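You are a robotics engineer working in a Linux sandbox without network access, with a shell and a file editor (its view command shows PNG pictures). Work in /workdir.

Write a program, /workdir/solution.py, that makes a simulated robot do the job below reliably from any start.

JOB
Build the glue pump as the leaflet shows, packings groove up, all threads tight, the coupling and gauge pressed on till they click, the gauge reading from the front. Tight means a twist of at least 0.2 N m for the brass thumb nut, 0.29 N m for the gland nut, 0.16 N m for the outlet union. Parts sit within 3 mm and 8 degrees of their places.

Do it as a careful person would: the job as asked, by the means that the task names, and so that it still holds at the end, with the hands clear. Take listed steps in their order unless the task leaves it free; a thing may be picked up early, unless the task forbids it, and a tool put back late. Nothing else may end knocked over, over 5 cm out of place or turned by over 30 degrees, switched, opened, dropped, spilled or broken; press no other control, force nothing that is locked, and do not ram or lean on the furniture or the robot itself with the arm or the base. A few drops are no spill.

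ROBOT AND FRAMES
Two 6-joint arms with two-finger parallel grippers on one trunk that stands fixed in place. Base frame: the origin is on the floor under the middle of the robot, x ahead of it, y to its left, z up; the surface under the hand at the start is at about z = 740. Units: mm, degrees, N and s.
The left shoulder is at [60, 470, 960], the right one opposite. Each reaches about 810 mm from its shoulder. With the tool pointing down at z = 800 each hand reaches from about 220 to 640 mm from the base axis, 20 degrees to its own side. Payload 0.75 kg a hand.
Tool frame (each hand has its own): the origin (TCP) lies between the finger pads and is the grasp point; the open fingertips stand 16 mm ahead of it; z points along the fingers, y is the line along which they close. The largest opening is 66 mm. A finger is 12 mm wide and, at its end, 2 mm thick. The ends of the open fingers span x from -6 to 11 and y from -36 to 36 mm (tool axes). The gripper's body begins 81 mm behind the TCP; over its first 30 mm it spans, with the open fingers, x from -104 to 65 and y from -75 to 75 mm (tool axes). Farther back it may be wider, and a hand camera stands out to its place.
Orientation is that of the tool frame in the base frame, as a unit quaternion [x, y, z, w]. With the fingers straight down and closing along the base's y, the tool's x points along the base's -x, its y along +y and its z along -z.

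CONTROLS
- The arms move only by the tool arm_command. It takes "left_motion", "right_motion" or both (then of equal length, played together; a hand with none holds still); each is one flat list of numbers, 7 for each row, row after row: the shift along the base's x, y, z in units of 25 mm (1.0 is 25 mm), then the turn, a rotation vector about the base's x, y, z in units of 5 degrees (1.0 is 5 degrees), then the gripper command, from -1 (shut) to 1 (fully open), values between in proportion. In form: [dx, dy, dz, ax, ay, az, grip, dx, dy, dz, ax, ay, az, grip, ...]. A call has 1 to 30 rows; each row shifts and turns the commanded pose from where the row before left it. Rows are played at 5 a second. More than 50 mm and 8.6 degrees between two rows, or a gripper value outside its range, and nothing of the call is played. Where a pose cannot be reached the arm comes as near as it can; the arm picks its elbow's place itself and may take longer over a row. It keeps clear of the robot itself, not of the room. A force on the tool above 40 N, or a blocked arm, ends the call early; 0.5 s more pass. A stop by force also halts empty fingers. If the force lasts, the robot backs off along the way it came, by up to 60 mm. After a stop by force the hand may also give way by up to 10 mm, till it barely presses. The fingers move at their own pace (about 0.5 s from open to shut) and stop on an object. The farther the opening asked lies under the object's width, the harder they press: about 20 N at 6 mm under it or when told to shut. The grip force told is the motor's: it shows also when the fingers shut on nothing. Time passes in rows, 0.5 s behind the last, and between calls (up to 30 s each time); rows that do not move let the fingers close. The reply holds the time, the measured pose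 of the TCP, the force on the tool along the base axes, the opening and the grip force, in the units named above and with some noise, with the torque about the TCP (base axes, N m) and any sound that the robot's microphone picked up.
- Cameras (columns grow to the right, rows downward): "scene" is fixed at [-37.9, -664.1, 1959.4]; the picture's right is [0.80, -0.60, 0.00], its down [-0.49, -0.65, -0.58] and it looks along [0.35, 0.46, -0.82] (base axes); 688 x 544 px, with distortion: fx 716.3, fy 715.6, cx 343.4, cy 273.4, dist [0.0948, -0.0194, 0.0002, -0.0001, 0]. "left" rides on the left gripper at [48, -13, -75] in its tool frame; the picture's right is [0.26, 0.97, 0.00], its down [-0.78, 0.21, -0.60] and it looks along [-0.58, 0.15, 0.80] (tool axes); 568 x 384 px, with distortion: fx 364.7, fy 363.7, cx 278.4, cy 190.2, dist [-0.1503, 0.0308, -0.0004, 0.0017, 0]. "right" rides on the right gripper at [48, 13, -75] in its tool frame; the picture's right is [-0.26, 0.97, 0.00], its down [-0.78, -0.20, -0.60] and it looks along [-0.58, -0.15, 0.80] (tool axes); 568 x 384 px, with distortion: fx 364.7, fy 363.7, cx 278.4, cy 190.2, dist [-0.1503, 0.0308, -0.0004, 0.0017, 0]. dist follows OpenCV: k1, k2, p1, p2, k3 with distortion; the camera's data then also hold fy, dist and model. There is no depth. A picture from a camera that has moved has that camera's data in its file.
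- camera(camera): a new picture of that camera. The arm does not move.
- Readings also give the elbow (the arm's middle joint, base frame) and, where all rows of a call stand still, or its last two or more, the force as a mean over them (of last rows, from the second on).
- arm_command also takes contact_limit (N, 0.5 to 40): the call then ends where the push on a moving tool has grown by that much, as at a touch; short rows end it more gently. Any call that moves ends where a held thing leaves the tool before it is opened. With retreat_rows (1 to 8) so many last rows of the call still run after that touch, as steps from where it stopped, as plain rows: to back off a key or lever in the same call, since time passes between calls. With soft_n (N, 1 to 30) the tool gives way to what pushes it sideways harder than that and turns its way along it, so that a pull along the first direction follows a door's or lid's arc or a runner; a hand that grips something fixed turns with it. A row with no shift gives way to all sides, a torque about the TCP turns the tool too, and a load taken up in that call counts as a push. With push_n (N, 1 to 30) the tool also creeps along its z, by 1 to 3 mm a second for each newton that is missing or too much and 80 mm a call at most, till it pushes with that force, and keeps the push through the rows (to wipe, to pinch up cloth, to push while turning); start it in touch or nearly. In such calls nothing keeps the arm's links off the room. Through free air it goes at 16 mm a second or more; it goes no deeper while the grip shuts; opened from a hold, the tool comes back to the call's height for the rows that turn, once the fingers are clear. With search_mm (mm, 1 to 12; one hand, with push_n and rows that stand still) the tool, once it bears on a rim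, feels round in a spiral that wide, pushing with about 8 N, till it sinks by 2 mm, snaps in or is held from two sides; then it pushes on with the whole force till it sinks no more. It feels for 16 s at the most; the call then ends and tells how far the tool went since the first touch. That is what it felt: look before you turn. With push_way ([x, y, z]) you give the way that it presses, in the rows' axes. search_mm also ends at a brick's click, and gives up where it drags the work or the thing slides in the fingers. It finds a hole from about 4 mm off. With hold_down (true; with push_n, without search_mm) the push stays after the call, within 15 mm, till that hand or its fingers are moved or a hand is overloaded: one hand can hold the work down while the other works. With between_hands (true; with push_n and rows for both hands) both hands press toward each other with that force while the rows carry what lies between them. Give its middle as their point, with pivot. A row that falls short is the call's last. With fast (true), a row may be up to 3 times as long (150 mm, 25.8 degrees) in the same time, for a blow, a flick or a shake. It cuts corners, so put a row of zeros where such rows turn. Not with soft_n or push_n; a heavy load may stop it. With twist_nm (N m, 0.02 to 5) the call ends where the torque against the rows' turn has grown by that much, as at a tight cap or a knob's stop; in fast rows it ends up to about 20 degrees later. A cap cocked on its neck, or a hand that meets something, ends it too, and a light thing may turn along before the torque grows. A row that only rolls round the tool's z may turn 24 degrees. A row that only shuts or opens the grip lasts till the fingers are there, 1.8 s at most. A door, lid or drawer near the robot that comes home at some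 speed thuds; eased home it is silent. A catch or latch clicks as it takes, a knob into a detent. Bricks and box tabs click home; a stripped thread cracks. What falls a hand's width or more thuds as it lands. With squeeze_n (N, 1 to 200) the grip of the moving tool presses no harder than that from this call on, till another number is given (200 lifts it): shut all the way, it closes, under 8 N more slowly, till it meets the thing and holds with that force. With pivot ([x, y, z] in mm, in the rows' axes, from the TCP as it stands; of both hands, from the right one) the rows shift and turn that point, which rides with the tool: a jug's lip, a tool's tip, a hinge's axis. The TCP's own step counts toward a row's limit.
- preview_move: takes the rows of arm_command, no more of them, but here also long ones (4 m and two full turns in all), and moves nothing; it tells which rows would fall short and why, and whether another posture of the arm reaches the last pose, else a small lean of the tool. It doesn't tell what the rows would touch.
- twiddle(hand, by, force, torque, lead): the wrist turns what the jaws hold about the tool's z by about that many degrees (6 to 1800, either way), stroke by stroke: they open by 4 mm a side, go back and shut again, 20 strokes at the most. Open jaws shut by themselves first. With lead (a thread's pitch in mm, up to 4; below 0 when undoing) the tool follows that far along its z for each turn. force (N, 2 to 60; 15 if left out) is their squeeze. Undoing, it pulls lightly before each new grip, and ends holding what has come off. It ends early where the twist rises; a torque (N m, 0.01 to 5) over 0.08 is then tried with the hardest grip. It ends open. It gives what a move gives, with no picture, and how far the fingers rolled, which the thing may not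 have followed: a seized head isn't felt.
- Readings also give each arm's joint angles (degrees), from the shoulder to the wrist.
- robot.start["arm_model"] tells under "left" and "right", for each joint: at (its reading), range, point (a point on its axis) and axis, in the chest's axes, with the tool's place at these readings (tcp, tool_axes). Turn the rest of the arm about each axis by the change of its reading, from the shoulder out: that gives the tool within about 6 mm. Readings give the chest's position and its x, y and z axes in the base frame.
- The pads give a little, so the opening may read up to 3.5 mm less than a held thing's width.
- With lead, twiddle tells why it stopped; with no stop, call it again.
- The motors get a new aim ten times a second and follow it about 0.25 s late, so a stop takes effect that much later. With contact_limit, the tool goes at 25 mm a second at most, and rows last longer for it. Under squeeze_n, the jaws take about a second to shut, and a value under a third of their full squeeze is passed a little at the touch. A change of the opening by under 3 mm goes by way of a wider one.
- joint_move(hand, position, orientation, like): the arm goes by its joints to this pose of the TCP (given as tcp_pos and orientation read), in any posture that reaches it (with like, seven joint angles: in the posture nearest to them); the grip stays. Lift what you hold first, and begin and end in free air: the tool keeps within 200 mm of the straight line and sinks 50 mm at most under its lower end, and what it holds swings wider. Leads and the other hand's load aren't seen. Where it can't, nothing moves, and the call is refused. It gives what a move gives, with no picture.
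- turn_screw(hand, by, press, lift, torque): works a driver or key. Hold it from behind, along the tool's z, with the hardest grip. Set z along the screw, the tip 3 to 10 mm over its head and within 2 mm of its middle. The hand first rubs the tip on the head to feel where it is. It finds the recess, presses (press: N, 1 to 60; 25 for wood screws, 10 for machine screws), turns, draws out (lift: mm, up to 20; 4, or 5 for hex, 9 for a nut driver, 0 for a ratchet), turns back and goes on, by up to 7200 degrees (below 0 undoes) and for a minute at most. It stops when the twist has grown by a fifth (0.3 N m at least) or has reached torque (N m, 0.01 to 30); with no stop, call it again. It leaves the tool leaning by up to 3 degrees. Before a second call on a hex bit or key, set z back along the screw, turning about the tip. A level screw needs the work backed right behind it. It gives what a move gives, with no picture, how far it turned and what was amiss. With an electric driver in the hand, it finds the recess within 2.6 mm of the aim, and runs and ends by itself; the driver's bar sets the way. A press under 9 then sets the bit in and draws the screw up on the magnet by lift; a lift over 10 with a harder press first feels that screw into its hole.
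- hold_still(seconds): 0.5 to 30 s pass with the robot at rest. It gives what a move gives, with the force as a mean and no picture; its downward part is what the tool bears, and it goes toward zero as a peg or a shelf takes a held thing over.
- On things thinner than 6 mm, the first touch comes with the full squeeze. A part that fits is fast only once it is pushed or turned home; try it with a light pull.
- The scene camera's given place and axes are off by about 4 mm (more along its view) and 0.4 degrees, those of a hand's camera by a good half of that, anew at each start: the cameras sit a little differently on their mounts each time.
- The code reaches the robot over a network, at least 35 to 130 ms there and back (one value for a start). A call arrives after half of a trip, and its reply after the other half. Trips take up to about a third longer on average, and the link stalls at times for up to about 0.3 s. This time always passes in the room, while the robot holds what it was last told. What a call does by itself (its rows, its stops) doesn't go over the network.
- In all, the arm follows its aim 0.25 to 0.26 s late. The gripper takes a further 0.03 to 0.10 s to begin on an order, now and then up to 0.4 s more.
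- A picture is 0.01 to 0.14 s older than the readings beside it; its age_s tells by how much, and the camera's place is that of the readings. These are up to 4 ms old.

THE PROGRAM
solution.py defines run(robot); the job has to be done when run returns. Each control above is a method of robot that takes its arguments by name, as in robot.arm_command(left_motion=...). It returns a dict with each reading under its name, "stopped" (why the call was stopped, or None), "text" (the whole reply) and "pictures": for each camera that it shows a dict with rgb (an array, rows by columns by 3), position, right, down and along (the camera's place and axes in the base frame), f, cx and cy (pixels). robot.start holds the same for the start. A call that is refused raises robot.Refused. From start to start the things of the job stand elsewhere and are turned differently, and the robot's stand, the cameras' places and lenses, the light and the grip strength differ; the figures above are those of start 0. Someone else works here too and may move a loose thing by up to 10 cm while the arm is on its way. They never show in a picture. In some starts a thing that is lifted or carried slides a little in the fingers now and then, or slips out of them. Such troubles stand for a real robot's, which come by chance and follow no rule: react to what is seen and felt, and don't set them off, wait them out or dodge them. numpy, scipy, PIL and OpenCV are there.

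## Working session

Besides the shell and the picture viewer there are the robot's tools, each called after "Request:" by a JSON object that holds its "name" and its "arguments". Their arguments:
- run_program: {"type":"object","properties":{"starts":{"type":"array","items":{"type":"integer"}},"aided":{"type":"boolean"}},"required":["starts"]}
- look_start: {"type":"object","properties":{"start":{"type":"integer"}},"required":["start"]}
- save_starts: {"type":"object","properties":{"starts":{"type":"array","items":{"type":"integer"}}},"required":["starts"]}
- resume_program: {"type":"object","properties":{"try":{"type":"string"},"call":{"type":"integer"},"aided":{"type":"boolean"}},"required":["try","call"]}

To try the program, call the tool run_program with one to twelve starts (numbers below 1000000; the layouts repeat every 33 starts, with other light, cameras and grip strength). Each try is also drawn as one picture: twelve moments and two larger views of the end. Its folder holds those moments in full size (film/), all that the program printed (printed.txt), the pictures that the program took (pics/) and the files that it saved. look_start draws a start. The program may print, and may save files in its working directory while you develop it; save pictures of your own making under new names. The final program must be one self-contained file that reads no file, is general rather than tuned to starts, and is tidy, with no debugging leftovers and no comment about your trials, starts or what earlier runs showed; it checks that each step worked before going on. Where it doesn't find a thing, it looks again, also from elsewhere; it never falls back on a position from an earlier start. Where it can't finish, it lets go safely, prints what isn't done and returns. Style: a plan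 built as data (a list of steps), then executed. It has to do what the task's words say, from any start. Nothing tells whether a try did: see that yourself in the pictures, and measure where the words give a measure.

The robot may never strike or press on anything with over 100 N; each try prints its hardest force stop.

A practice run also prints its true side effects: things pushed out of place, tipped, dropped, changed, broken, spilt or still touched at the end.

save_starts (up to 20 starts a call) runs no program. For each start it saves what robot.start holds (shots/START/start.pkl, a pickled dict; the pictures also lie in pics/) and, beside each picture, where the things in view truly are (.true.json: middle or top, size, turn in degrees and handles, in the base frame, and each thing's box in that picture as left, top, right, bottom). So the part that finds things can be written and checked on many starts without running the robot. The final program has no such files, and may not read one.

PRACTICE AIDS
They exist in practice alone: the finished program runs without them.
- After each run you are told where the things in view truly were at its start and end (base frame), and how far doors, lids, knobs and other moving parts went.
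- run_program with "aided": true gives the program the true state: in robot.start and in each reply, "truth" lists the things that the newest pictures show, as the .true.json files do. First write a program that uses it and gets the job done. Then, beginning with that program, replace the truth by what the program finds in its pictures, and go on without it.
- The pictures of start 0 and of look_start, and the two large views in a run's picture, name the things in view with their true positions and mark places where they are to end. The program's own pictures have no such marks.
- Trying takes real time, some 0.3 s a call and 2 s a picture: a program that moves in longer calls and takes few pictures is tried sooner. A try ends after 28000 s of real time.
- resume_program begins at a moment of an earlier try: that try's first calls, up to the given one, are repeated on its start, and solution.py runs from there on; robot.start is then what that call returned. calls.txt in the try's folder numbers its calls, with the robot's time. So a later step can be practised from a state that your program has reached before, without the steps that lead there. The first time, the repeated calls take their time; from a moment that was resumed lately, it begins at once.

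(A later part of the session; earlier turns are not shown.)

```bash
cd /workdir && cat src/d_world.py
```

```text
from c_sight import *
from scipy.optimize import linear_sum_assignment


# ------------------------------------------------------------------ the table

class Sighting:
    """Where one picture showed a part, kept in the camera's frame so that calibration can move it."""

    def __init__(self, view, body, merit, landmark=None):
        self.view, self.kind, self.merit, self.landmark = view, body.kind, merit, landmark
        self.local = (body.mark() - view.eye) @ view.axes

    def ray(self):
        return self.view.axes @ self.local

    def place(self):
        ray = self.ray()
        return self.view.eye + ray * (TABLE + self.kind.mark[2] - self.view.eye[2]) / ray[2] - self.kind.mark


def calibrate(arms, sightings, tolerance):
    """Fits the arms' joint and camera errors, and the landmarks' places, to the sightings."""
    landmarks = list({id(s.landmark): s.landmark for s in sightings}.values())
    prior = np.tile(np.array([0.6, 0.6, 0.6, 2, 2, 2, 1.5, 1.5, 1.5, 0.3, 0.3, 0.3, 5, 1.5, 1.5]), 2) ** -2
    for _ in range(3):
        normal = np.diag(np.r_[prior, np.full(2 * len(landmarks), 1e-4)])
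        pull = np.r_[-prior * np.concatenate([arm.errors for arm in arms]), np.zeros(2 * len(landmarks))]
        for sighting in sightings:
            view, ray = sighting.view, sighting.ray()
            depth, lever = norm(ray), view.eye + ray - view.at
            sight = np.outer(ray, ray) / depth ** 2
            whiten = (np.eye(3) - sight) / (0.1 + depth / 1200) + sight / (depth * (0.01 + depth / 1500 / sighting.kind.face[2]))
            miss = whiten @ (sighting.landmark.mark() - view.eye - ray)
            rates, first, own = np.zeros((3, len(pull))), 15 * arms.index(view.arm), 30 + 2 * landmarks.index(sighting.landmark)
            rates[:, first:first + 15] = np.c_[np.radians(view.jacobian[:3] + cross(view.jacobian[3:].T, lever).T),
                                               view.hand, np.radians(cross(view.hand.T, ray).T), np.eye(3)]
            rates[:, own:own + 2] = -np.eye(3)[:, :2]
            rates, weight = whiten @ rates, 1 / (1 + miss @ miss / tolerance ** 2)
            normal += weight * rates.T @ rates
            pull += weight * rates.T @ miss
            sighting.miss = miss
        step = np.linalg.solve(normal, pull)
        for arm, change in zip(arms, step[:30].reshape(2, 15)):
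            arm.errors += change
        for landmark, change in zip(landmarks, step[30:].reshape(-1, 2)):
            landmark.base[:2] += change
        for view in {s.view for s in sightings}:
            view.place()
    return normal


def gather(sightings, radius):
    """Gives the sightings of one part a common landmark; returns those seen more than once."""
    kept, left = [], [(s, s.place()) for s in sightings]
    while left:
        groups = [[(s, p) for s, p in left if s.kind is seed.kind and norm(p - at) < radius] for seed, at in left]
        group = max(groups, key=lambda members: sum(s.merit for s, _ in members))
        if len(group) < 2:
            break
        landmark = Body(group[0][0].kind, np.median([p for _, p in group], 0))
        for sighting, _ in group:
            sighting.landmark = landmark
            kept.append(sighting)
        left = [(s, p) for s, p in left if not any(s is member for member, _ in group)]
    return kept


def sightings_in(view, kinds):
    """All that looks like one of these kinds of part, the likeliest first."""
    found = []
    for score, guess in view.candidates(kinds):
        core = guess.kind.pieces[0][0] if guess.kind.pieces else guess.kind
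        body = view.fit(Body(core, guess.base), reach=2, doubt=(5, 5, 4, 1, 1, 1))
        if score * body.support > 0.1:
            found.append(Sighting(view, Body(guess.kind, body.base, body.axes), score * body.support))
    found.sort(key=lambda s: -s.merit * (0.3 if s.kind.ball else 1))
    kept = []
    for sighting in found:
        ray = sighting.ray() / norm(sighting.ray())
        rivals = [other for other in kept if norm(cross(ray, other.ray())) < 0.8 * other.kind.face[2] + 5]
        if all(other.kind.ball or (sighting.merit > 0.7 * other.merit and not sighting.kind.ball) for other in rivals):
            kept.append(sighting)
    return kept


def name_parts(sightings, kinds):
    """One place for each of the kinds listed, so that the sightings agree best with them."""
    spots = []
    for sighting in sorted(sightings, key=lambda s: -s.merit):
        near = [spot for spot in spots if norm(spot[0].place() - sighting.place()) < 12]
        near[0].append(sighting) if near else spots.append([sighting])
    merits = np.array([[sum(s.merit for s in spot if s.kind is kind) for kind in kinds] for spot in spots])
    parts = []
    for row, column in zip(*linear_sum_assignment(np.sqrt(merits.reshape(-1, len(kinds))), maximize=True)):
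        if merits[row, column] > 0.17:
            own = [s for s in spots[row] if s.kind is kinds[column]]
            parts.append(Body(kinds[column], np.average([s.place() for s in own], 0, [s.merit ** 3 for s in own])))
    return parts


class World:
    """What is known of the table: the parts, the wall, the leaflet and the arms' errors."""

    CELL = 5.0
    GRID = np.dstack([*np.mgrid[150:900:CELL, -650:850:CELL], np.full((150, 300), TABLE)])

    def __init__(self, arms):
        self.arms, self.parts, self.anchors = arms, [], []
        self.bare = np.zeros(self.GRID.shape[:2], bool)

    def take_stock(self, views, sightings):
        """Calibrates the arms on the survey's pictures and lists the parts that they show."""
        clear = [s for s in sightings if s.merit > 0.25 and not s.kind.ball]
        for radius, tolerance in (30, 15), (20, 6), (10, 3), (5, 2):
            calibrate(self.arms, gather(clear, radius), tolerance)
        kinds = [FOOT] + [kind for kind, count in LOOSE.items() for _ in range(count)]
        tall = [part for part in name_parts(sightings, kinds) if part.kind.height > 40]
        for part in tall:
            self.find_heading(part, views)
        sightings = [s for s in sightings if not s.kind.ball or not any(
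            part.blocks(s.place() + s.kind.mark + np.eye(3) * 2, s.view.eye).any() for part in tall)]
        self.parts = name_parts(sightings, kinds)
        for part in self.parts:
            self.find_heading(part, views)
        self.anchors = []
        for part in self.parts:
            for kind, at in part.kind.pieces or [(part.kind, (0, 0, 0))]:
                landmark = Body(kind, part.point(*at)) if part.kind.pieces else part
                for view in views:
                    self.anchor(view, landmark, [other for other in self.parts if other is not part])
        calibrate(self.arms, self.anchors, 2)
        for part in self.parts:
            if part.kind.pieces:
                self.refit(part, views)
        self.map_table(views)

    def anchor(self, view, landmark, others):
        """Adds what the view shows of a landmark to the calibration."""
        mark = landmark.mark()
        if not landmark.kind.ball and norm(mark - view.eye) < 480 and view.shows(view.pixels(mark[None]))[0]:
            others = [other for other in others if norm(other.base - landmark.base) < other.kind.radius + other.kind.height + 30]
            body = view.fit(landmark, others, doubt=(2, 2, 3, 0.2, 0.2, 1))
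            if body.support > 0.45 and body.shown > 0.7:
                self.anchors.append(Sighting(view, body, body.support, landmark))

    @staticmethod
    def find_heading(part, views):
        near = [view for view in views if norm(part.mark() - view.eye) < 480] or views
        if part.kind is GAUGE:
            part.axes = spin(np.argmax(sum(view.needle(part) for view in near)) - NEEDLE)
        elif part.kind.pieces:
            part.axes = spin(np.argmax(sum(view.turned_to_fit(part) for view in near)))

    @staticmethod
    def refit(part, views):
        fits = [view.fit(part, reach=2) for view in views if norm(part.mark() - view.eye) < 480]
        best = max(fits + [part], key=lambda fit: fit.support * fit.shown)
        part.base, part.axes = best.base, best.axes

    def map_table(self, views):
        """Finds the bare table, and from it the wall at its end and the leaflet."""
        x, y = self.GRID[..., 0], self.GRID[..., 1]
        surely = (x > 380) & (y > -400) & (y < 580) & ((x < 570) | (abs(y - 50) > 280))
        for view in views:
            pixels = view.pixels(self.GRID)
            seen = view.shows(pixels) & (norm(self.GRID - view.eye, axis=2) < 520)
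            colours = sample(cv2.blur(view.rgb, (3, 3)), pixels)
            table = seen & (likeness(colours, view.table_colour())["table"] > 0.5) & (colours.min(2) < 235)
            if (seen & surely).sum() > 500 and table[seen & surely].mean() > 0.4:
                self.bare |= ndimage.binary_opening(table, iterations=2)
        ends = (y[0] > 560) & (self.bare[(x[:, 0] > 350) & (x[:, 0] < 750)].mean(0) < 0.25)
        self.wall = y[0][ends].min(initial=850) - self.CELL
        taken = ~self.bare
        for part in self.parts:
            for at, radius, _ in columns(part):
                taken &= norm(self.GRID[..., :2] - at, axis=2) > radius + 12
        leaflet = ndimage.binary_opening(taken & (x > 530) & (y > -300) & (y < 400), iterations=5)
        leaflet = leaflet.astype(np.uint8)
        if leaflet.any():
            cv2.fillConvexPoly(leaflet, cv2.convexHull(cv2.findNonZero(leaflet)), 1)
        self.from_leaflet = (ndimage.distance_transform_edt(1 - leaflet) - ndimage.distance_transform_edt(leaflet)) * self.CELL
        self.from_clutter = (ndimage.distance_transform_edt(~ndimage.binary_opening(taken, iterations=2)) - 0.5) * self.CELL

    def distances(self, field, points):
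        return ndimage.map_coordinates(field, ((points[:, :2] - self.GRID[0, 0, :2]) / self.CELL).T, order=1, mode="nearest")

    def crowding(self, points, pillars):
        """A penalty for these points of a hand coming near the pillars, other clutter, the wall or the leaflet."""
        height = points[:, 2] - TABLE
        gaps = [np.maximum(self.distances(self.from_clutter, points), height - 13).min() + 4]
        x, y, radius, top = pillars[norm(pillars[:, :2] - points[0, :2], axis=1) < 170].T[:, :, None]
        low = points[points[:, 2] < top.max(initial=0) + 4].T
        gaps.append(np.maximum(np.hypot(low[0] - x, low[1] - y) - radius, 2 * (low[2] - top)).min(initial=99))
        leaflet = self.distances(self.from_leaflet, points) + np.minimum(height / 5, 15)
        far = min((self.wall - points[:, 1]).min(), leaflet.min())
        return max(8 - min(gaps), 0) ** 2 * 1.5 + max(35 - far, 0) ** 2 / 10


def columns(body):
    """Upright cylinders (middle, radius, top) that together hold the body."""
    found = {}
    for x, y, r0, z0, r1, z1 in body.kind.cones:
        for r, z in (r0, z0), (r1, z1):
            found[x, y, r] = max(z, found.get((x, y, r), 0))
    if len(body.kind.lines):
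        found.update({(x, y, 27): 20 for x in np.linspace(-100, 100, 7) for y in (-27, 11, 49)})
    if body.kind is CASTING:
        found.update({(0.65 * x, 0.65 * y, 10): 19 for x, y, _ in CORNERS})
    return [(body.point(x, y, z)[:2], r, body.point(x, y, z)[2]) for (x, y, r), z in found.items()
            if not any(key[:2] == (x, y) and key[2] > r and top >= z for key, top in found.items())]


def hand_points(opening):
    """Points over the hand's surface, in the tool's frame."""
    stations = np.array([[np.interp(-z, -FINGER[:, 0], column) for column in FINGER.T] for z in np.arange(16, -78, -6)])
    points = [(x, side * (opening / 2 + y), z) for z, x0, x1, *ys in stations for x in np.linspace(x0, x1, 4)
              for y in ys for side in (-1, 1)]
    for x0, x1, half, z0, z1 in ((-20, 20, 76, -100, -77), (42, 66, 25, -93, -72), (-115, -22, 28, -140, -92),
                                 (-35, 35, 35, -220, -100)):
        points += [(x, y, z) for x in np.linspace(x0, x1, 7) for y in np.linspace(-half, half, 9) for z in (z0, z1)]
    return np.array(points)
```

```bash
cd /workdir && cat src/e_hands.py
```

```text
from d_world import *


# ------------------------------------------------------------------ looking, picking and placing

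SURVEY = [(460, 140, 990, -75, 15), (425, 205, 1010, -110, -20), (275, 210, 1005, -75, -15), (270, 110, 1000, -15, -15),
          (290, 390, 1025, -20, -20), (325, 405, 955, 75, -10), (500, 400, 990, 70, -15), (385, 460, 1000, 25, -10),
          (510, 480, 1000, -45, -15), (520, 310, 1005, -15, 15)]
PARK = (310, 420, 1040, -15, 0)
TIPS = 16.0
BEARINGS = np.arange(0, 360, 12)
LEANS = (0, -12, 8, 15, 22, 29, 36, 43)
OPEN_HAND = hand_points(WIDEST)


def into_body(arm, joints):
    """How far the hand would reach into the room that the robot keeps free round its own body."""
    position, axes, _ = arm.forward(joints)
    x, y, z = (position + OPEN_HAND @ axes.T).T
    return np.minimum(183 - x, np.where(abs(abs(y) - 470) < 130, 940, 840) - z).max()


class Grip:
    """How a part is held: its width there, and the fingertips' height above its underside."""

    def __init__(self, width, height, spare=14.0, squeeze=200, x=3.5, y=0.0):
        self.width, self.height, self.open, self.squeeze = width, height, min(width + spare, WIDEST), squeeze
        self.x, self.y = x, y

    def tool_at(self, base, axes):
        """Where the tool stands with the lowest corner of its tips at the grip's height."""
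        corner = 4.7 * abs(axes[2, 0])
        return base + (self.height + min(corner, 1.5)) * UP - axes @ [self.x, self.y, TIPS]


GRIPS = {SEAT: Grip(30, 8.5), LARGE_BALL: Grip(19, 6), CAGE: Grip(37, 22), CYLINDER: Grip(44.6, 65),
         GASKET: Grip(4.8, 3.5, squeeze=6, x=4.4, y=25), PISTON: Grip(12, 80), CASTING: Grip(36, 26), NUT: Grip(27, 6.5, x=1.5),
         RING: Grip(26, 2), BLUE: Grip(26, 2), WHITE: Grip(26, 2), GLAND: Grip(46, 9, x=1), COUPLING: Grip(22, 8),
         SMALL_BALL: Grip(14, 4), UNION: Grip(30, 16, x=1), GAUGE: Grip(43, 18)}


class Hands:
    """The two arms at the table."""

    def __init__(self, robot):
        self.robot = robot
        self.arms = [Arm(robot, "left"), Arm(robot, "right")]
        self.world = World(self.arms)
        self.parked = set()

    def look(self, arm):
        return View(arm, self.robot.camera(camera=arm.name)["pictures"][arm.name])

    @staticmethod
    def listed_pose(arm, x, y, z, bearing, lean):
        side = np.sign(arm.shoulder[1])
        return np.array([x, side * y, z], float), hand_axes(side * bearing, lean)

    def survey(self):
        views = []
        for arm in self.arms:
            arm.regain_aim()
        self.arms[1].go(self.arms[1].swing(*self.listed_pose(self.arms[1], *PARK)))
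        for arm in self.arms:
            for pose in SURVEY:
                arm.go(arm.swing(*self.listed_pose(arm, *pose)), rest=2)
                views.append(self.look(arm))
            arm.go(arm.swing(*self.listed_pose(arm, *PARK)))
        self.parked = set(self.arms)
        self.world.take_stock(views, [s for view in views for s in sightings_in(view, [*LOOSE, FOOT])])

    def bodies(self, but=None):
        return [body for body in self.world.parts if body is not but]

    def travel(self, arm, position, axes, hang=0.0, step=30.0):
        """Goes up, over all that stands on the table, clear of wall and leaflet, and down."""
        for other in self.arms:
            if other is not arm and other not in self.parked:
                self.parked.add(other)
                self.carry(other, *self.listed_pose(other, *PARK))
        self.parked.discard(arm)
        self.carry(arm, position, axes, hang, step)

    def carry(self, arm, position, axes, hang=0.0, step=30.0):
        at, turned = arm.pose()
        height = max(body.base[2] + body.kind.height for body in self.bodies()) + TIPS + hang + 25
        if at[2] < height - 10:
            arm.go(arm.line(arm.within_reach(np.r_[at[:2], height], turned), turned, step), rest=0)
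        if not arm.sure:
            arm.regain_aim()
        limits = np.array([450, self.world.wall - 150])
        first = arm.within_reach(np.r_[np.minimum(at[:2], limits), max(height, at[2])], turned)
        last = arm.within_reach(np.r_[np.minimum(position[:2], limits), max(height, position[2])], axes)
        path = arm.line(first, turned, 40) if norm(first[:2] - arm.pose()[0][:2]) > 5 else [arm.joints]
        path += arm.swing(last, axes, path[-1])
        path += arm.line(arm.within_reach(np.r_[position[:2], last[2]], axes), axes, 40, path[-1])
        arm.go(path, rest=0)
        arm.go(arm.line(position, axes), rest=2)

    def awkwardness(self, arm, lean, body, opening, bodies, rise=45.0):
        """For each bearing, counted from the body's heading, what speaks against holding it there; 100 is too much."""
        grip, points, costs = GRIPS[body.kind], hand_points(opening), np.full(len(BEARINGS), 1000.0)
        pillars = np.array([(*at, radius, top) for other in bodies for at, radius, top in columns(other)
                            if norm(at - body.base[:2]) > 4])
        joints = None
        for index, bearing in enumerate(BEARINGS + heading(body.axes[:, 0])):
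            axes = hand_axes(bearing, lean)
            position = grip.tool_at(body.base, axes)
            wrist = position - WRIST * axes[:, 2] - arm.shoulder
            stretch = max(norm(wrist), norm(wrist + rise * UP))
            if stretch < REACH + 8 and norm(wrist[:2]) > 130:
                try:
                    joints = arm.solve(position, axes)
                except Trouble:
                    continue
                margin = np.minimum(joints - arm.limits[:, 0], arm.limits[:, 1] - joints)
                costs[index] = (max(stretch - 530, 0) ** 2 / 150 + (np.maximum(25 - margin, 0) ** 2).sum() / 4
                                + max(28 - joints[4], 0) ** 2 / 3 + max(into_body(arm, joints) + 6, 0) ** 2
                                + abs(joints[5]) / 50 + abs(joints[3]) / 10
                                + self.world.crowding(position + points @ axes.T, pillars))
        return costs

    @staticmethod
    def best_leg(kind, take, put):
        """The cheapest pair of bearings that leaves the part turned as wanted: (cost, to take, to put)."""
        total = take[:, None] + put + 1e4 * ((BEARINGS[:, None] - BEARINGS) % (kind.period or 12) != 0)
        first, second = np.unravel_index(total.argmin(), total.shape)
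        return total.min(), BEARINGS[first], BEARINGS[second]

    def plan_move(self, part, goal, lean_cost=0.6):
        """How to bring the part to goal, or first to a free spot: (arm, axes to take, axes to put, where)."""
        grip, bodies = GRIPS[part.kind], self.bodies(part)
        ways = [(arm, lean) for arm in self.arms for lean in LEANS]
        put = {way: self.awkwardness(*way, goal, grip.width + 9, bodies) + lean_cost * abs(way[1]) for way in ways}
        take = {way: self.awkwardness(*way, part, grip.open, bodies) + 0.1 * abs(way[1]) for way in ways}
        cost, way, where = min(((self.best_leg(part.kind, take[way], put[way]), way, goal) for way in ways), key=lambda x: x[0])
        giver, taker = min(ways, key=lambda way: take[way].min()), min(ways, key=lambda way: put[way].min())
        least = cost[0] - 25
        if take[giver].min() + put[taker].min() < least:
            for spot in self.free_spots(part, giver, taker):
                down, up = (self.awkwardness(*way, spot, grip.open, bodies) for way in (giver, taker))
                for steps in range(len(BEARINGS) if part.kind.period else 1):
                    first = self.best_leg(part.kind, take[giver], np.roll(down, -steps))
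                    total = first[0] + self.best_leg(part.kind, np.roll(up, -steps), put[taker])[0]
                    if total < least:
                        least, cost, way, where = total, first, giver, Body(part.kind, spot.base, spin(BEARINGS[steps]))
        note("plan", kind=part.kind.name, arm=way[0].name, lean=way[1], cost=cost, relay=None if where is goal else where.base, least=least)
        if cost[0] > 400:
            raise Trouble(f"no hand can move the {part.kind.name} to its place")
        return (way[0], hand_axes(heading(part.axes[:, 0]) + cost[1], way[1]),
                hand_axes(heading(where.axes[:, 0]) + cost[2], way[1]), where)

    def free_spots(self, part, *ways):
        """A few places on the bare table, well within the reach of the arms."""
        spots = self.world.GRID[::4, ::4].reshape(-1, 3)
        room = np.minimum(self.world.distances(self.world.from_clutter, spots), spots[:, 0] - 230)
        for body in self.bodies():
            for at, radius, top in columns(body):
                room = np.minimum(room, norm(spots[:, :2] - at, axis=1) - radius - min(top - TABLE, 90) / 3)
        costs = np.maximum(part.kind.radius + 35 - room, 0) ** 2 / 5 + 1e4 * (room < part.kind.radius + 12)
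        for arm, lean in ways:
            reach = norm((spots - arm.shoulder)[:, :2], axis=1) - WRIST * np.sin(np.radians(abs(lean)))
            costs += np.maximum(reach - 500, 0) ** 2 / 150
        for _ in range(3):
            spot = spots[costs.argmin()]
            if costs.min() < 1e4:
                yield Body(part.kind, spot)
            costs += 1e4 * (norm(spots - spot, axis=1) < 50)

    def look_at(self, arm, body, position, axes, hang=0.0, ahead=22.0, over=55.0):
        """Goes to a pose above position from which the body's top shows well between the fingers."""
        above = np.r_[position[:2], max(position[2] + 40, body.base[2] + body.kind.height + over + hang)]
        above = arm.within_reach(above + axes[:, 1] * GRIPS[body.kind].y + axes[:, 0] * [1, 1, 0] * (ahead - 70 * axes[2, 0]), axes)
        while into_body(arm, arm.solve(above, axes)) > -4:
            above += [2, 0, 3]
        self.travel(arm, above, axes, hang)
        return self.look(arm)

    def search_for(self, part):
        """Looks for a part that is no longer where it was, from several sides."""
        arm = min(self.arms, key=lambda arm: norm(part.base - arm.shoulder))
        arm.grip, outward = WIDEST, heading(part.base - arm.shoulder)
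        for swerve, back, height in (0, 70, 960), (-70, 110, 990), (70, 110, 990), (0, 190, 1010), (0, 0, 1000):
            axes = hand_axes(outward + swerve, -12)
            position = np.r_[np.clip(part.base[:2] + back * axes[:2, 0], [250, -600], [500, self.world.wall - 140]), height]
            self.travel(arm, arm.within_reach(position, axes), axes)
            view = self.look(arm)
            found = [s for s in sightings_in(view, [*LOOSE, FOOT]) if s.kind is part.kind and s.merit > 0.2
                     and not any(other.blocks(s.place()[None] + s.kind.mark - UP, view.eye)[0]
                                 or norm(other.base - s.place()) < 15 for other in self.bodies(part))]
            note("search", view, *[Body(s.kind, s.place()) for s in found], merits=[round(s.merit, 2) for s in found])
            if found:
                part.base = max(found, key=lambda s: s.merit).place()
                self.world.find_heading(part, [view])
                return
        raise Trouble(f"the {part.kind.name} was not found")

    def lower(self, arm, point, goal, axes, gap):
        """Brings a point of the tool down onto goal: first to gap above it, and from there straight down."""
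        arm.go(arm.line(goal + gap * UP - axes @ point, axes, 15))
        arm.trim(point, goal, 0.9)
        for short in 2.0, 0.0:
            position, turned = arm.pose()
            sink = (goal - position - turned @ point)[2] + short
            if sink < -0.4:
                arm.lift(sink, 8)

    def fetch(self, part, goal, **options):
        """Takes the part so that it can be put at goal: (arm, its pose in the tool's frame, axes to put it)."""
        grip = GRIPS[part.kind]
        for _ in range(6):
            arm, axes, put_axes, where = self.plan_move(part, goal, **options)
            arm.grip = WIDEST
            view = self.look_at(arm, part, grip.tool_at(part.base, axes), axes, ahead=max(22, part.kind.radius))
            seen = view.fit(part, reach=8)
            if part.kind is GAUGE:
                self.world.find_heading(seen, [view])
            note("pick", view, seen, moved=seen.base - part.base, yaw=heading(seen.axes[:, 0]))
            if seen.support < 0.35:
                self.search_for(part)
                continue
            turned = wrap(heading(seen.axes[:, 0]) - heading(part.axes[:, 0]))
            part.base, part.axes = seen.base, seen.axes
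            if abs(turned) > 12:
                continue
            held = self.pick(arm, part, spin(turned) @ axes)
            if where is goal:
                return arm, held, put_axes
            self.set_down(arm, held, where, put_axes)
            part.base, part.axes = where.base, where.axes
            self.world.parts.append(part)
        raise Trouble(f"the {part.kind.name} could not be picked up")

    def pick(self, arm, part, axes):
        """Takes the part, and returns its pose in the tool's frame."""
        grip = GRIPS[part.kind]
        arm.grip = grip.open
        self.lower(arm, np.zeros(3), grip.tool_at(part.base, axes), axes, part.kind.height - grip.height + 7)
        position, turned = arm.pose()
        arm.set_grip(0, squeeze_n=grip.squeeze)
        note("grip", opening=arm.opening, force=arm.reply[arm.name + "_finger_force"], miss=position - grip.tool_at(part.base, axes))
        self.world.parts.remove(part)
        return Body(part.kind, (part.base - position) @ turned * [1, 0, 1] + [0, grip.y, 0], turned.T @ part.axes)

    def set_down(self, arm, held, where, axes):
        grip = GRIPS[held.kind]
        self.travel(arm, where.base + 25 * UP - axes @ held.base, axes, grip.height)
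        self.lower(arm, held.base, where.base, axes, 8)
        arm.set_grip(grip.open)
        arm.lift(held.kind.height - grip.height + 15, learn=False)

    @staticmethod
    def in_world(held, position, axes):
        return Body(held.kind, position + axes @ held.base, axes @ held.axes)

    def see_held(self, view, held):
        """The held part's pose in the tool's frame, as the picture shows it."""
        if held.kind.ball:
            return held
        seen = view.fit(self.in_world(held, view.at, view.hand), reach=3, doubt=(2, 1.5, 1, 1, 3, 3), frame=view.hand)
        found = Body(held.kind, (seen.base - view.at) @ view.hand, view.hand.T @ seen.axes)
        note("held", view, seen, moved=found.base - held.base, tilt=turn_between(held.axes, found.axes))
        return found
```

```bash
cd /workdir && cat src/f_job.py dev/x.py dev/lab.py dev/n.sh dev/ov.py
```

```text
from e_hands import *
from collections import namedtuple


# ------------------------------------------------------------------ the job

# at: the part's place in the foot's frame. entries: the heights of its underside at which it starts onto something.
Step = namedtuple("Step", "kind at entries action value", defaults=[None])

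PLAN = [
    Step(SEAT, (0, 0, 20), [26.5], "seat"),
    Step(LARGE_BALL, (0, 0, 30.5), [36], "drop", 32),
    Step(CAGE, (0, 0, 27.5), [49, 36], "seat"),
    Step(CYLINDER, (0, 0, 20), [61.5], "seat"),
    Step(GASKET, (0, 0, 82), [96], "hook"),
    Step(PISTON, (0, 0, 61.5), [96], "seat"),
    Step(CASTING, (0, 0, 90), [162, 115], "seat"),
    *[Step(NUT, (x, y, 107.3), [121], "screw", (114.5, 1.25, 0.2)) for x, y, _ in CORNERS],
    Step(RING, (0, 0, 107), [162], "drop", 133),
    Step(BLUE, (0, 0, 115), [162], "drop", 133),
    Step(WHITE, (0, 0, 123), [162], "drop", 133),
    Step(BLUE, (0, 0, 131), [162], "drop", 133),
    Step(GLAND, (0, 0, 120), [162], "screw", (129, 1.5, 0.29)),
    Step(COUPLING, (0, 0, 148), [162], "press"),
    Step(SMALL_BALL, (*BOSS_AT[:2], 30), [34], "drop", 32.5),
    Step(UNION, (*BOSS_AT[:2], 21), [44, 34], "screw", (28, 2.0, 0.16)),
    Step(GAUGE, (*NIPPLE_AT[:2], 26), [38], "press"),
]


class Job(Hands):
    """Builds the pump, step by step."""

    @property
    def pump(self):
        return next(part for part in self.world.parts if len(part.kind.lines))

    def place_of(self, step, pump=None):
        pump = pump or self.pump
        return Body(step.kind, pump.point(*step.at), pump.axes)

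    def add_to_pump(self, step):
        self.pump.kind = Kind("pump", face=FOOT.face, pieces=[*self.pump.kind.pieces, (step.kind, step.at)], lines=FOOT.lines)

    def aim(self, arm, held, axes, step):
        """Shows the held part and its place to the camera together: (the part in the tool's frame, its place)."""
        goal, grip = self.place_of(step), GRIPS[step.kind]
        entry = np.r_[goal.base[:2], TABLE + step.entries[0]]
        near = entry, max(32, step.kind.radius + 16)
        pillars = np.array([(*at, radius, top) for body in self.bodies() for at, radius, top in columns(body)])
        view, points, choices = self.look(arm), hand_points(arm.opening), []
        for x in range(-16, 17, 8):
            for y in range(-40, 41, 10):
                position = entry + 26 * UP - axes @ held.base - spin(heading(axes[:, 1]) - 90) @ [-x, y, 0]
                position = arm.within_reach(position, axes)
                joints = arm.solve(position, axes)
                shown = view.imagined(joints).edges(self.pump, [self.in_world(held, position, axes)], 8, near)[0]
                choices.append((len(shown) * (1 - np.hypot(x, y) / 150) - self.world.crowding(position + points @ axes.T, pillars)
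                                - max(into_body(arm, joints) + 4, 0) ** 2, position))
        self.travel(arm, max(choices, key=lambda choice: choice[0])[1], axes, grip.height)
        view = self.look(arm)
        held = self.see_held(view, held)
        pump = view.fit(self.pump, [self.in_world(held, view.at, view.hand)], 3, (2, 2, 1, 0.01, 0.01, 0.3), near=near)
        note("aim", view, pump, self.in_world(held, view.at, view.hand), moved=self.place_of(step, pump).base - goal.base)
        return held, self.place_of(step, pump)

    def enter(self, arm, held, goal, axes, height, depth):
        """Starts the held part onto what stands at that height under it; tells whether it went on."""
        entry = np.r_[goal.base[:2], TABLE + height]
        if arm.rates(held.base)[0][2] > entry[2] + 16 and norm((arm.rates(held.base)[0] - entry)[:2]) > 5:
            arm.go(arm.line(entry + 16 * UP - axes @ held.base, axes, 15), rest=0)
        arm.go(arm.line(entry + 4.5 * UP - axes @ held.base, axes, 10))
        arm.trim(held.base, entry, 0.4, arc=True)
        self.where(arm, held, entry, "hover")
        arm.sink(held.base, entry[2] - depth)
        self.where(arm, held, entry, "sunk")
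        for width in 1.1, 1.6:
            if arm.rates(held.base)[0][2] < entry[2] - depth / 2 - 0.5:
                return True
            arm.sink(held.base, entry[2] - depth)
            arm.wiggle(width)
            self.where(arm, held, entry, "wiggled")
        return arm.rates(held.base)[0][2] < entry[2] - depth / 2 - 0.5

    def where(self, arm, held, at, tag):
        note(tag, d=arm.rates(held.base)[0] - at, F=np.array(arm.reply[arm.name + "_contact_force"]), T=arm.reply[arm.name + "_wrist_torque"], op=arm.opening)

    def bring_down(self, arm, held, goal, axes, step, height):
        for entry in step.entries:
            if entry > height + 5:
                ok = self.enter(arm, held, goal, axes, entry, 6)
        end = np.r_[goal.base[:2], TABLE + height]
        if step.kind.ball:
            self.lower(arm, held.base, end, axes, 10)
        elif arm.rates(held.base)[0][2] > end[2] + 2:
            arm.follow(arm.line(end - axes @ held.base, axes, 5), learn=False)
        self.where(arm, held, end, "down")

    def let_go(self, arm, held):
        grip = GRIPS[held.kind]
        arm.set_grip(grip.width + 9)
        arm.lift(held.kind.height - grip.height + 12, 15, learn=False)
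        arm.grip = WIDEST

    def inspect(self, arm, axes, step):
        """Looks at the part on the pump; returns it as seen."""
        goal = self.place_of(step)
        top = Body(PISTON, goal.base + (max(step.entries[0] - step.at[2], step.kind.height) - PISTON.height) * UP)
        view = self.look_at(arm, top, goal.base - axes @ [0, 0, TIPS], axes, over=35, ahead=14)
        pump = view.fit(self.pump, [goal], 3, (2, 2, 1, 0.01, 0.01, 1))
        note("pump", view, pump, goal, moved=pump.base - self.pump.base)
        goal = self.place_of(step, pump)
        fits = [view.fit(Body(step.kind, goal.base + rise * UP, goal.axes), [pump], doubt=(0.7, 0.7, 3, 2, 2, 2)) for rise in range(0, 16, 3)]
        seen = max(fits, key=lambda fit: fit.support)
        note("inspect", view, seen, pump, d=seen.base - goal.base, all=[(round(f.support, 2), round(f.base[2] - goal.base[2], 1)) for f in fits], truth=self.truth(goal))
        return seen

    def truth(self, goal):
        return [(t['name'][:9], t['centre'], t['tilt'], t['yaw']) for t in getattr(self.robot, 'truth', []) if norm(np.array(t['centre'][:2]) - goal.base[:2]) < 16 and t['name'] != 'pump foot'][-2:]

    def strokes(self, part):
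        """The arm, lean and bearings, from first to last, that allow the widest stroke round the part."""
        grip, choices = GRIPS[part.kind], []
        for arm in self.arms:
            for lean in LEANS:
                costs = self.awkwardness(arm, lean, Body(part.kind, part.base), grip.width + 10, self.bodies(), 25)
                for first in range(len(BEARINGS)):
                    run = np.roll(costs, -first)
                    for count in range(2, 16):
                        choices.append((run[:count + 1].max() + 250 / count + abs(lean) + 8 * (arm in self.parked),
                                        arm, lean, BEARINGS[first] + 12 * count, BEARINGS[first]))
        best = min(choices, key=lambda choice: choice[0])
        note("strokes", cost=best[0], arm=best[1].name, lean=best[2], first=best[3], last=best[4])
        return best[1:]

    def tighten(self, part, step):
        grip, (_, pitch, torque) = GRIPS[part.kind], step.value
        arm, lean, first, last = self.strokes(part)
        base, turned, firm = part.base.copy(), 0.0, 0

        def turn_to(start, end, descent):
            path, count = [arm.joints], int(abs(end - start) / (14 if descent else 24)) + 1
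            for bearing in np.linspace(start, end, count + 1)[1:]:
                base[2] = max(base[2] - descent * (start - end) / count / 360, TABLE + step.at[2] - 1)
                axes = hand_axes(bearing, lean)
                path.append(arm.solve(grip.tool_at(base, axes), axes, path[-1]))
            arm.go(path[1:], rest=2 if descent else 0, learn=not descent, fast=True)
            return arm.reply[arm.name + "_wrist_torque"][2]

        axes = hand_axes(first, lean)
        arm.grip = grip.open
        self.travel(arm, grip.tool_at(base, axes) + (step.entries[0] - step.at[2] + 20) * UP, axes)
        self.lower(arm, np.zeros(3), grip.tool_at(base, axes), axes, part.kind.height - grip.height + 7)
        while firm < 3 and turned < 3000:
            arm.set_grip(0, squeeze_n=200)
            bearing, twists = first, []
            ends = [first - 24] if firm else np.linspace(first, last, int((first - last) / 61) + 2)[1:]
            for end in ends:
                twists.append(turn_to(bearing, end, pitch))
                turned, bearing = turned + bearing - end, end
                if twists[-1] > 0.06 + 0.6 * torque:
                    break
            firm = firm + 1 if twists[-1] > 0.06 + 0.6 * torque else 0
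            note("stroke", turned=turned, twists=twists, F=arm.reply[arm.name + "_contact_force"], lead=arm.aim - arm.joints, op=arm.opening, d=arm.pose()[0] - grip.tool_at(base, arm.pose()[1]))
            if firm == 1 or turned // 180 % 3 < 1:
                note("strokepic", self.look(arm), truth=self.truth(part))
            arm.set_grip(grip.width + 10)
            turn_to(bearing, first, 0)
        return arm, axes

    def press(self, arm, held, goal, step):
        for force in 8, 14, 20, 26:
            stopped = arm.follow([arm.joints] * 3, force=(0, 0, -force))
            self.where(arm, held, goal.base, "press")
            note("pressed", self.look(arm), force=force, truth=self.truth(goal), text=[l for l in arm.reply["text"].split("\n") if "click" in l])
            if stopped or "click" in arm.reply["text"]:
                break
        arm.relax()
import lab; from f_job import *
def load(path):
    H=lab.restore(path)
    if isinstance(H,tuple): H[0].__class__=Job
    else: H.__class__=Job
    return H
def nearest(H,step): return min((p for p in H.world.parts if p.kind is step.kind),key=lambda p:norm(p.base-H.pump.base))
def put(H,step,height):
    arm,held,ax=H.fetch(nearest(H,step),H.place_of(step)); arm.lift(30)
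    held,goal=H.aim(arm,held,ax,step)
    if step.kind.period: ax=spin(wrap(heading(goal.axes[:,0])-heading((ax@held.axes)[:,0]),step.kind.period))@ax
    H.bring_down(arm,held,goal,ax,step,height); return arm,held,goal,ax
def upgrade(H):
    for a in H.arms:
        a.sag,a.friction,a.wrist_lead=a.SAG.copy(),a.play_now,a.FRICTION.copy(); a.doubt=np.array([np.diag([0.1 + 0.15 * f, 0.3 * f]) ** 2 for f in a.FRICTION]); a.sure=False
"""development harness: notes, overlays, checkpoints"""
import sys,pickle,time,builtins,os; sys.path[:0]=['/workdir/dev','/workdir/src']
import numpy as np,cv2
np.set_printoptions(suppress=True,precision=1,linewidth=200,floatmode='fixed')
LOG=[]; N=[0]
class Rec:
    def __init__(s,robot): s._r=robot; s.start=robot.start; s.Refused=robot.Refused; s.n=0; s.last=None; s.log=[]
    def __getattr__(s,n):
        if n.startswith('__'): raise AttributeError(n)
        f=getattr(s._r,n)
        def g(**kw):
            r=f(**kw); s.n+=1; s.last=r
            if 'truth' in r: s.truth=r['truth']
            t=r['text']; extra=[l for l in t.split('\n') if not any(l.startswith(k) for k in('clock','left_','right_','chest'))]
            with open('replies.txt','a') as o: o.write(f"{s.n} {n} {({k:v for k,v in kw.items() if 'motion' not in k})} t={r.get('clock')} {' | '.join(extra) if n!='camera' else ''}\n")
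            return r
        return g
ROBOT=[None]
def fmt(v): return f'{v:.2f}' if isinstance(v,(float,np.floating)) else str(v)
def note(tag,view=None,*bodies,**kw):
    s=f"{ROBOT[0].n if ROBOT[0] else ''} {tag} "+' '.join(f'[{b.kind.name} {b.base} s{b.support:.2f} v{b.shown:.2f}]' for b in bodies)+' '+' '.join(f'{k}={fmt(v)}' for k,v in kw.items())
    if view is not None:
        N[0]+=1; s+=f' #{N[0]}'; sc=1.5; W=np.array([567,383]); im=cv2.resize(np.ascontiguousarray(view.rgb[::-1,::-1,::-1]),None,fx=sc,fy=sc,interpolation=cv2.INTER_CUBIC)
        for b in bodies:
            for p in view.edges(b,[o for o in bodies if o is not b],5)[1]: cv2.circle(im,tuple(((W-p+.5)*sc*16-8).astype(int).tolist()),12,(255,0,255),-1,cv2.LINE_AA,4)
        os.makedirs('ov',exist_ok=True); cv2.putText(im,f'{N[0]} {tag}',(5,20),0,.7,(0,255,255),2); cv2.imwrite(f'ov/{N[0]:03d}.jpg',im)
        r=view.arm.robot; view.arm.robot=None
        pickle.dump((tag,view,[(b.kind.name,b.base,b.axes) for b in bodies]),open(f'ov/{N[0]:03d}.pkl','wb')); view.arm.robot=r
    with open('notes.txt','a') as o: o.write(s+'\n')
builtins.note=note
import b_shapes
KINDS={k.name:k for k in vars(b_shapes).values() if isinstance(k,b_shapes.Kind)}
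class P(pickle.Pickler):
    def persistent_id(s,o):
        if isinstance(o,Rec): return 'robot'
        if isinstance(o,b_shapes.Kind) and KINDS.get(o.name) is o: return o.name
        if isinstance(o,np.ndarray) and o.shape[:2]==(384,568): return 'none'
class U(pickle.Unpickler):
    def persistent_load(s,i): return ROBOT[0] if i=='robot' else None if i=='none' else KINDS[i]
def save(name,state):
    with open(f'cp_{name}.pkl','wb') as f: P(f).dump((ROBOT[0].n,state))
    note('checkpoint '+str(name))
def restore(path):
    n,state=U(open(path,'rb')).load()
    if ROBOT[0]: ROBOT[0].n=n
    return state
def begin(robot): ROBOT[0]=Rec(robot); return ROBOT[0]
import a_arm
_follow=a_arm.Arm.follow
def follow(self,path,*a,**kw):
    q0=self.joints.copy(); a0=self.aim.copy(); r=_follow(self,path,*a,**kw)
    with open('follow.txt','a') as o: o.write(f"{ROBOT[0].n if ROBOT[0] else 0} {self.name[0]} n{len(path)} "+' '.join(k+'='+','.join(f'{x:.2f}' for x in v) for k,v in dict(want=path[-1]-q0,daim=self.aim-a0,got=self.joints-q0,lead=self.aim-self.joints,sag=self.sag,fr=self.friction,q=self.joints).items())+'\n')
    return r
a_arm.Arm.follow=follow
#!/bin/bash
# notes of a run
d=$(ls -d /workdir/runs/$1* | head -1); date; cat $d/printed.txt | tail -15 | cut -c1-300; sed 's/np.float64//g; s/np.int64//g' $d/notes.txt | cut -c1-${2:-330}; grep -v "camera" $d/replies.txt | grep -i "stopped\|sound\|click\|crack\|thud" | sed 's/[a-z]* joints allow[^]]*\]//' | cut -c1-300
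import sys,glob,cv2; sys.path[:0]=['/workdir/dev']
from sheet import sheet
d=glob.glob(f'/workdir/runs/{sys.argv[1]}*')[0]; fs=[f'{d}/ov/{i:03d}.jpg' for i in eval(sys.argv[2])]
ims=[i for i in map(cv2.imread,fs) if i is not None]; c=int(sys.argv[3]); sheet(ims,c,'/workdir/tmp/a.jpg',float(sys.argv[4]) if len(sys.argv)>4 else min(1,1700/c/852))
```

```bash
cd /workdir && ls start0/pics && ls runs | tail -12 && ls tmp | head -50 && bash dev/n.sh 027 260 | tail -70
```

```text
000_left.json
000_left.png
000_right.json
000_right.png
000_scene.json
000_scene.png
018_start19
019_start19
020_start19
021_start19
022_start19
022_start3
023_start19
024_start19
024_start3
025_start19
026_start19
027_start19
BA.pkl
a.jpg
a.png
an.py
b.jpg
ba.py
cal1.py
cal_14.pkl
cal_16.pkl
cal_19.pkl
cal_25.pkl
cal_26.pkl
cal_28.pkl
cal_32.pkl
cal_5.pkl
cal_9.pkl
col.py
cov.py
err_14.pkl
err_16.pkl
err_25.pkl
err_5.pkl
fing.py
fr.py
fr2.py
geo.py
grip.py
k.py
kfit.py
lay.py
map14.png
map16.png
map19.png
map25.png
map26.png
map28.png
map32.png
map5.png
map9.png
notes.txt
o1
o2
ob_14.pkl
ob_16.pkl
ob_19.pkl
ob_25.pkl
ob_26.pkl
ob_28.pkl
ob_32.pkl
ob_5.pkl
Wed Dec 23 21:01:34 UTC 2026
483 strokes  cost=26.62 arm=left lean=0 first=396 last=216
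488 trim  tries=0 miss=[-0.2  0.6]
494 stroke  turned=180.00 twists=[0.08, 0.12, 0.12] F=[15.3, -16.9, -0.3] lead=[ 0.1 -2.6 -0.1 -0.1 -0.1 -0.3] op=45.80 d=[-0.2  0.3 -0.5]
500 stroke  turned=360.00 twists=[0.12, 0.11, 0.06] F=[15.6, -18.3, -0.5] lead=[ 0.1 -2.6 -0.2  0.2 -0.1 -0.3] op=45.80 d=[ 0.5  0.5 -0.2]
506 stroke  turned=540.00 twists=[0.14, 0.09, 0.04] F=[5.4, -7.3, -0.3] lead=[-0.0 -2.4 -0.3 -0.2 -0.0 -0.3] op=45.80 d=[-1.0 -0.3  0.8]
507 strokepic  truth=[('blue pack', [384.0, 101.0, 875.0], 0, -127.0), ('white pac', [384.0, 101.0, 867.0], 0, 169.0), ('blue pack', [384.0, 100.0, 859.0], 0, 179.0), ('gland nut', [384.0, 100.0, 877.0], 0, 95.0)] #1
513 stroke  turned=720.00 twists=[0.09, 0.12, 0.07] F=[14.4, -17.3, -0.1] lead=[-0.1 -2.5 -0.3  0.0  0.2 -0.2] op=45.80 d=[-0.8 -0.3 -0.4]
519 stroke  turned=900.00 twists=[0.06, 0.14, 0.05] F=[11.6, -14.5, 0.2] lead=[-0.0 -2.5 -0.3  0.0  0.1 -0.5] op=45.80 d=[-0.4  0.1 -0.0]
525 stroke  turned=1080.00 twists=[0.09, 0.14, 0.05] F=[9.9, -12.7, 0.0] lead=[-0.0 -2.4 -0.5  0.0  0.1 -0.2] op=45.80 d=[-0.5  0.0 -0.2]
526 strokepic  truth=[('blue pack', [384.0, 101.0, 875.0], 0, -127.0), ('white pac', [384.0, 101.0, 867.0], 0, 169.0), ('blue pack', [384.0, 101.0, 859.0], 0, 179.0), ('gland nut', [384.0, 101.0, 875.0], 0, -86.0)] #2
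532 stroke  turned=1260.00 twists=[0.13, 0.12, 0.14] F=[16.3, -19.6, 0.3] lead=[ 0.0 -2.4 -0.4 -0.2  0.2 -0.3] op=45.80 d=[-0.7 -0.2  0.1]
538 stroke  turned=1440.00 twists=[0.13, 0.14, 0.25] F=[11.8, -14.6, 0.1] lead=[ 0.0 -2.6 -0.4 -0.1  0.2 -1.0] op=45.60 d=[-0.6  0.2 -0.8]
539 strokepic  truth=[('blue pack', [384.0, 101.0, 875.0], 0, -127.0), ('white pac', [384.0, 101.0, 867.0], 0, 169.0), ('blue pack', [384.0, 101.0, 859.0], 0, 179.0), ('gland nut', [384.0, 101.0, 874.0], 0, -86.0)] #3
543 stroke  turned=1464.00 twists=[0.19] F=[-12.8, 15.0, -0.1] lead=[ 0.0 -0.0 -1.1  0.1  0.2 -0.9] op=44.30 d=[0.4 0.4 0.6]
547 stroke  turned=1524.00 twists=[0.46] F=[-17.6, 17.5, 5.1] lead=[-0.1 -0.1 -1.4 -0.3 -1.1 -1.7] op=44.30 d=[-6.0  2.7 -0.7]
548 strokepic  truth=[('blue pack', [384.0, 101.0, 875.0], 0, -127.0), ('white pac', [384.0, 101.0, 867.0], 0, 169.0), ('blue pack', [384.0, 101.0, 859.0], 0, 179.0), ('gland nut', [384.0, 100.0, 874.0], 0, -111.0)] #4
552 stroke  turned=1548.00 twists=[0.55] F=[-14.8, 13.7, 3.2] lead=[ 0.0 -0.0 -1.0 -0.4 -0.4 -2.2] op=45.40 d=[-1.8 -0.2  1.3]
556 stroke  turned=1572.00 twists=[0.51] F=[-11.5, 10.9, 2.8] lead=[-0.0 -0.1 -1.1 -0.4 -0.2 -2.1] op=45.20 d=[-2.2 -0.5 -0.5]
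564 pump [pump [379.5 103.8 738.8] s0.41 v0.51] [gland nut [380.4 102.6 860.0] s0.00 v0.00] moved=[-0.9  1.2 -1.2] #5
564 inspect [gland nut [378.8 102.8 862.1] s0.77 v0.94] [pump [379.5 103.8 738.8] s0.41 v0.51] d=[-0.7 -1.0  3.3] all=[((0.77), (3.2)), ((0.77), (3.3)), ((0.77), (3.3)), ((0.2), (10.2)), ((0.19), (12.2)), ((0.27), (16.2))] truth=[('blue pack', [384.0, 101.0, 8
564 checkpoint s14  
564 plan  kind=coupling arm=right lean=29 cost=((45.78995938034689), (156), (156)) relay=None least=20.79
569 pick [coupling [ 205.7 -254.5  740.0] s0.50 v1.00] moved=[ 0.5  0.0 -0.0] yaw=0.00 #7
570 trim  tries=0 miss=[-0.7 -0.1]
573 grip  opening=20.90 force=20.70 miss=[1.4 2.0 0.2]
579 held [coupling [368.2 101.8 924.6] s0.58 v0.69] moved=[-2.2 -0.3  1.7] tilt=[ 0.1 -0.5 -0.6] #8
579 aim [pump [380.5 106.6 740.5] s0.40 v0.75] [coupling [368.2 101.8 924.6] s0.00 v0.00] moved=[0.1 4.0 0.5] #9
581 trim  tries=0 miss=[ 0.2 -0.2]
581 hover  d=[0.0 0.5 4.5] F=[2.3 5.4 5.6] T=[-0.39, 0.14, 0.05] op=20.90
582 sunk  d=[-0.1 -0.8 -5.0] F=[-12.4 -22.2   0.8] T=[0.38, -0.15, -0.02] op=20.90
583 down  d=[ 0.4 -0.1  3.9] F=[15.9 28.3  3.0] T=[-0.37, 0.18, -0.01] op=20.90
584 press  d=[-0.4 -2.3  5.2] F=[12.8 22.1 12.2] T=[0.12, -0.11, 0.01] op=20.90
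585 pressed  force=8 truth=[('white pac', [384.0, 101.0, 867.0], 0, 169.0), ('blue pack', [384.0, 101.0, 859.0], 0, 179.0), ('gland nut', [384.0, 100.0, 874.0], 0, -111.0), ('red rod c', [383.0, 99.0, 907.0], 4, -156.0)] text=[] #10
586 press  d=[-1.4 -4.5  1.4] F=[ 6.8 10.7 16.4] T=[0.6, -0.28, -0.03] op=21.10
587 pressed  force=14 truth=[('white pac', [384.0, 101.0, 867.0], 0, 169.0), ('blue pack', [384.0, 100.0, 859.0], 0, 179.0), ('gland nut', [384.0, 100.0, 874.0], 0, -111.0), ('red rod c', [382.0, 98.0, 905.0], 13, -159.0)] text=[] #11
588 press  d=[ -4.0  -9.7 -10.2] F=[ -8.3 -13.7  -4.1] T=[0.37, -0.12, -0.03] op=15.20
589 pressed  force=20 truth=[('white pac', [384.0, 101.0, 867.0], 0, 169.0), ('blue pack', [384.0, 100.0, 859.0], 0, 179.0), ('gland nut', [384.0, 100.0, 874.0], 0, -111.0), ('red rod c', [384.0, 101.0, 904.0], 5, -160.0)] text=[] #12
596 pump [pump [380.0 103.9 739.9] s0.37 v0.40] [coupling [380.4 102.6 888.0] s0.00 v0.00] moved=[-0.4  1.2 -0.1] #13
596 inspect [coupling [379.8 105.8 889.3] s0.58 v1.00] [pump [380.0 103.9 739.9] s0.37 v0.40] d=[-0.1  2.0  1.4] all=[((0.58), (1.4)), ((0.53), (1.7)), ((0.27), (5.6)), ((0.2), (8.3)), ((0.15), (13.0)), ((0.15), (13.6))] truth=[('white pac', [384.0, 101.0, 867
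596 checkpoint s15  
596 plan  kind=small ball arm=left lean=0 cost=((67.28683810916424), (180), (144)) relay=None least=42.29
602 pick [small ball [486.3 177.8 740.0] s0.84 v1.00] moved=[-0.1 -0.2 -0.0] yaw=-0.00 #15
603 trim  tries=0 miss=[ 0.0 -0.6]
605 grip  opening=12.30 force=20.90 miss=[-1.5  1.5 -1.8]
612 aim [pump [381.7 102.8 740.0] s0.60 v0.94] [small ball [390.4  12.3 802.1] s0.00 v0.00] moved=[ 1.3  0.1 -0.0] #16
613 trim  tries=0 miss=[0.3 0.3]
615 down  d=[-1.4  0.7 -0.1] F=[ 4.0 -6.2  5.3] T=[0.24, 0.19, 0.02] op=12.30
621 pump [pump [381.6 103.3 739.8] s0.30 v0.34] [small ball [387.2   5.5 770.0] s0.00 v0.00] moved=[ 1.2  0.7 -0.2] #17
621 inspect [small ball [388.1   6.0 770.0] s0.73 v1.00] [pump [381.6 103.3 739.8] s0.30 v0.34] d=[ 0.1 -0.1  0.2] all=[((0.73), (0.2)), ((0.52), (2.4)), ((0.36), (5.5)), ((0.26), (8.7)), ((0.29), (12.3)), ((0.25), (15.7))] truth=[('small ste', [392.0, 3.0, 77
621 checkpoint s16  
621 plan  kind=outlet union arm=right lean=29 cost=((38.044532251136296), (48), (168)) relay=None least=13.04
627 pick [outlet union [504.9 -13.0 740.0] s0.49 v1.00] moved=[0.6 1.4 0.0] yaw=0.00 #19
628 trim  tries=0 miss=[ 0.1 -0.7]
630 grip  opening=29.30 force=20.60 miss=[-1.4  0.1 -1.0]
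636 held [outlet union [353.5  -4.5 810.5] s0.65 v0.78] moved=[ 0.1 -0.3 -1.1] tilt=[ 0.1  0.1 -0.7] #20
636 aim [pump [381.1 104.0 739.7] s0.65 v1.00] [outlet union [353.5  -4.5 810.5] s0.00 v0.00] moved=[ 0.7  1.3 -0.3] #21
639 trim  tries=1 miss=[-0.4  0.2]
639 hover  d=[1.4 1.0 5.2] F=[-1.6 -1.8 -2.1] T=[-0.15, 0.21, 0.07] op=29.30
640 sunk  d=[ 0.4 -1.1 -6.2] F=[-4.2 -4.5  5.1] T=[-0.22, 0.07, 0.09] op=29.30
644 trim  tries=3 miss=[-0.0 -0.2]
644 hover  d=[1.1 1.5 5.4] F=[ 1.1  1.5 -2.1] T=[-0.2, 0.37, 0.12] op=29.30
645 sunk  d=[-0.1  0.0 -3.3] F=[-3.3 -2.3  5.2] T=[-0.21, 0.15, 0.1] op=29.30
647 wiggled  d=[ 0.3 -0.7 -7.1] F=[-4.3 -5.1  3.7] T=[0.05, -0.31, -0.12] op=29.30
647 down  d=[ 0.3 -0.7 -1.1] F=[-4.3 -5.1  3.7] T=[0.05, -0.31, -0.12] op=29.30
653 pump [pump [379.3 103.8 740.3] s0.31 v0.80] [outlet union [387.2   5.5 761.0] s0.00 v0.00] moved=[-1.1  1.2  0.3] #22
653 inspect [outlet union [385.4   7.0 766.4] s0.23 v1.00] [pump [379.3 103.8 740.3] s0.31 v0.80] d=[0.1 0.4 5.1] all=[((0.19), (1.3)), ((0.2), (3.3)), ((0.23), (5.1)), ((0.15), (8.6)), ((0.14), (12.5)), ((0.12), (14.6))] truth=[('small ste', [392.0, 3.0, 777.
653 checkpoint on17  
588 arm_command {} t=937.8  | heard: snap | stops so far: 2, the hardest at 40 N | stopped in row 4 (right hand): the force on the tool passed its limit at 40 N (the readings are from after the stop); the commanded pose is now the measured one
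```

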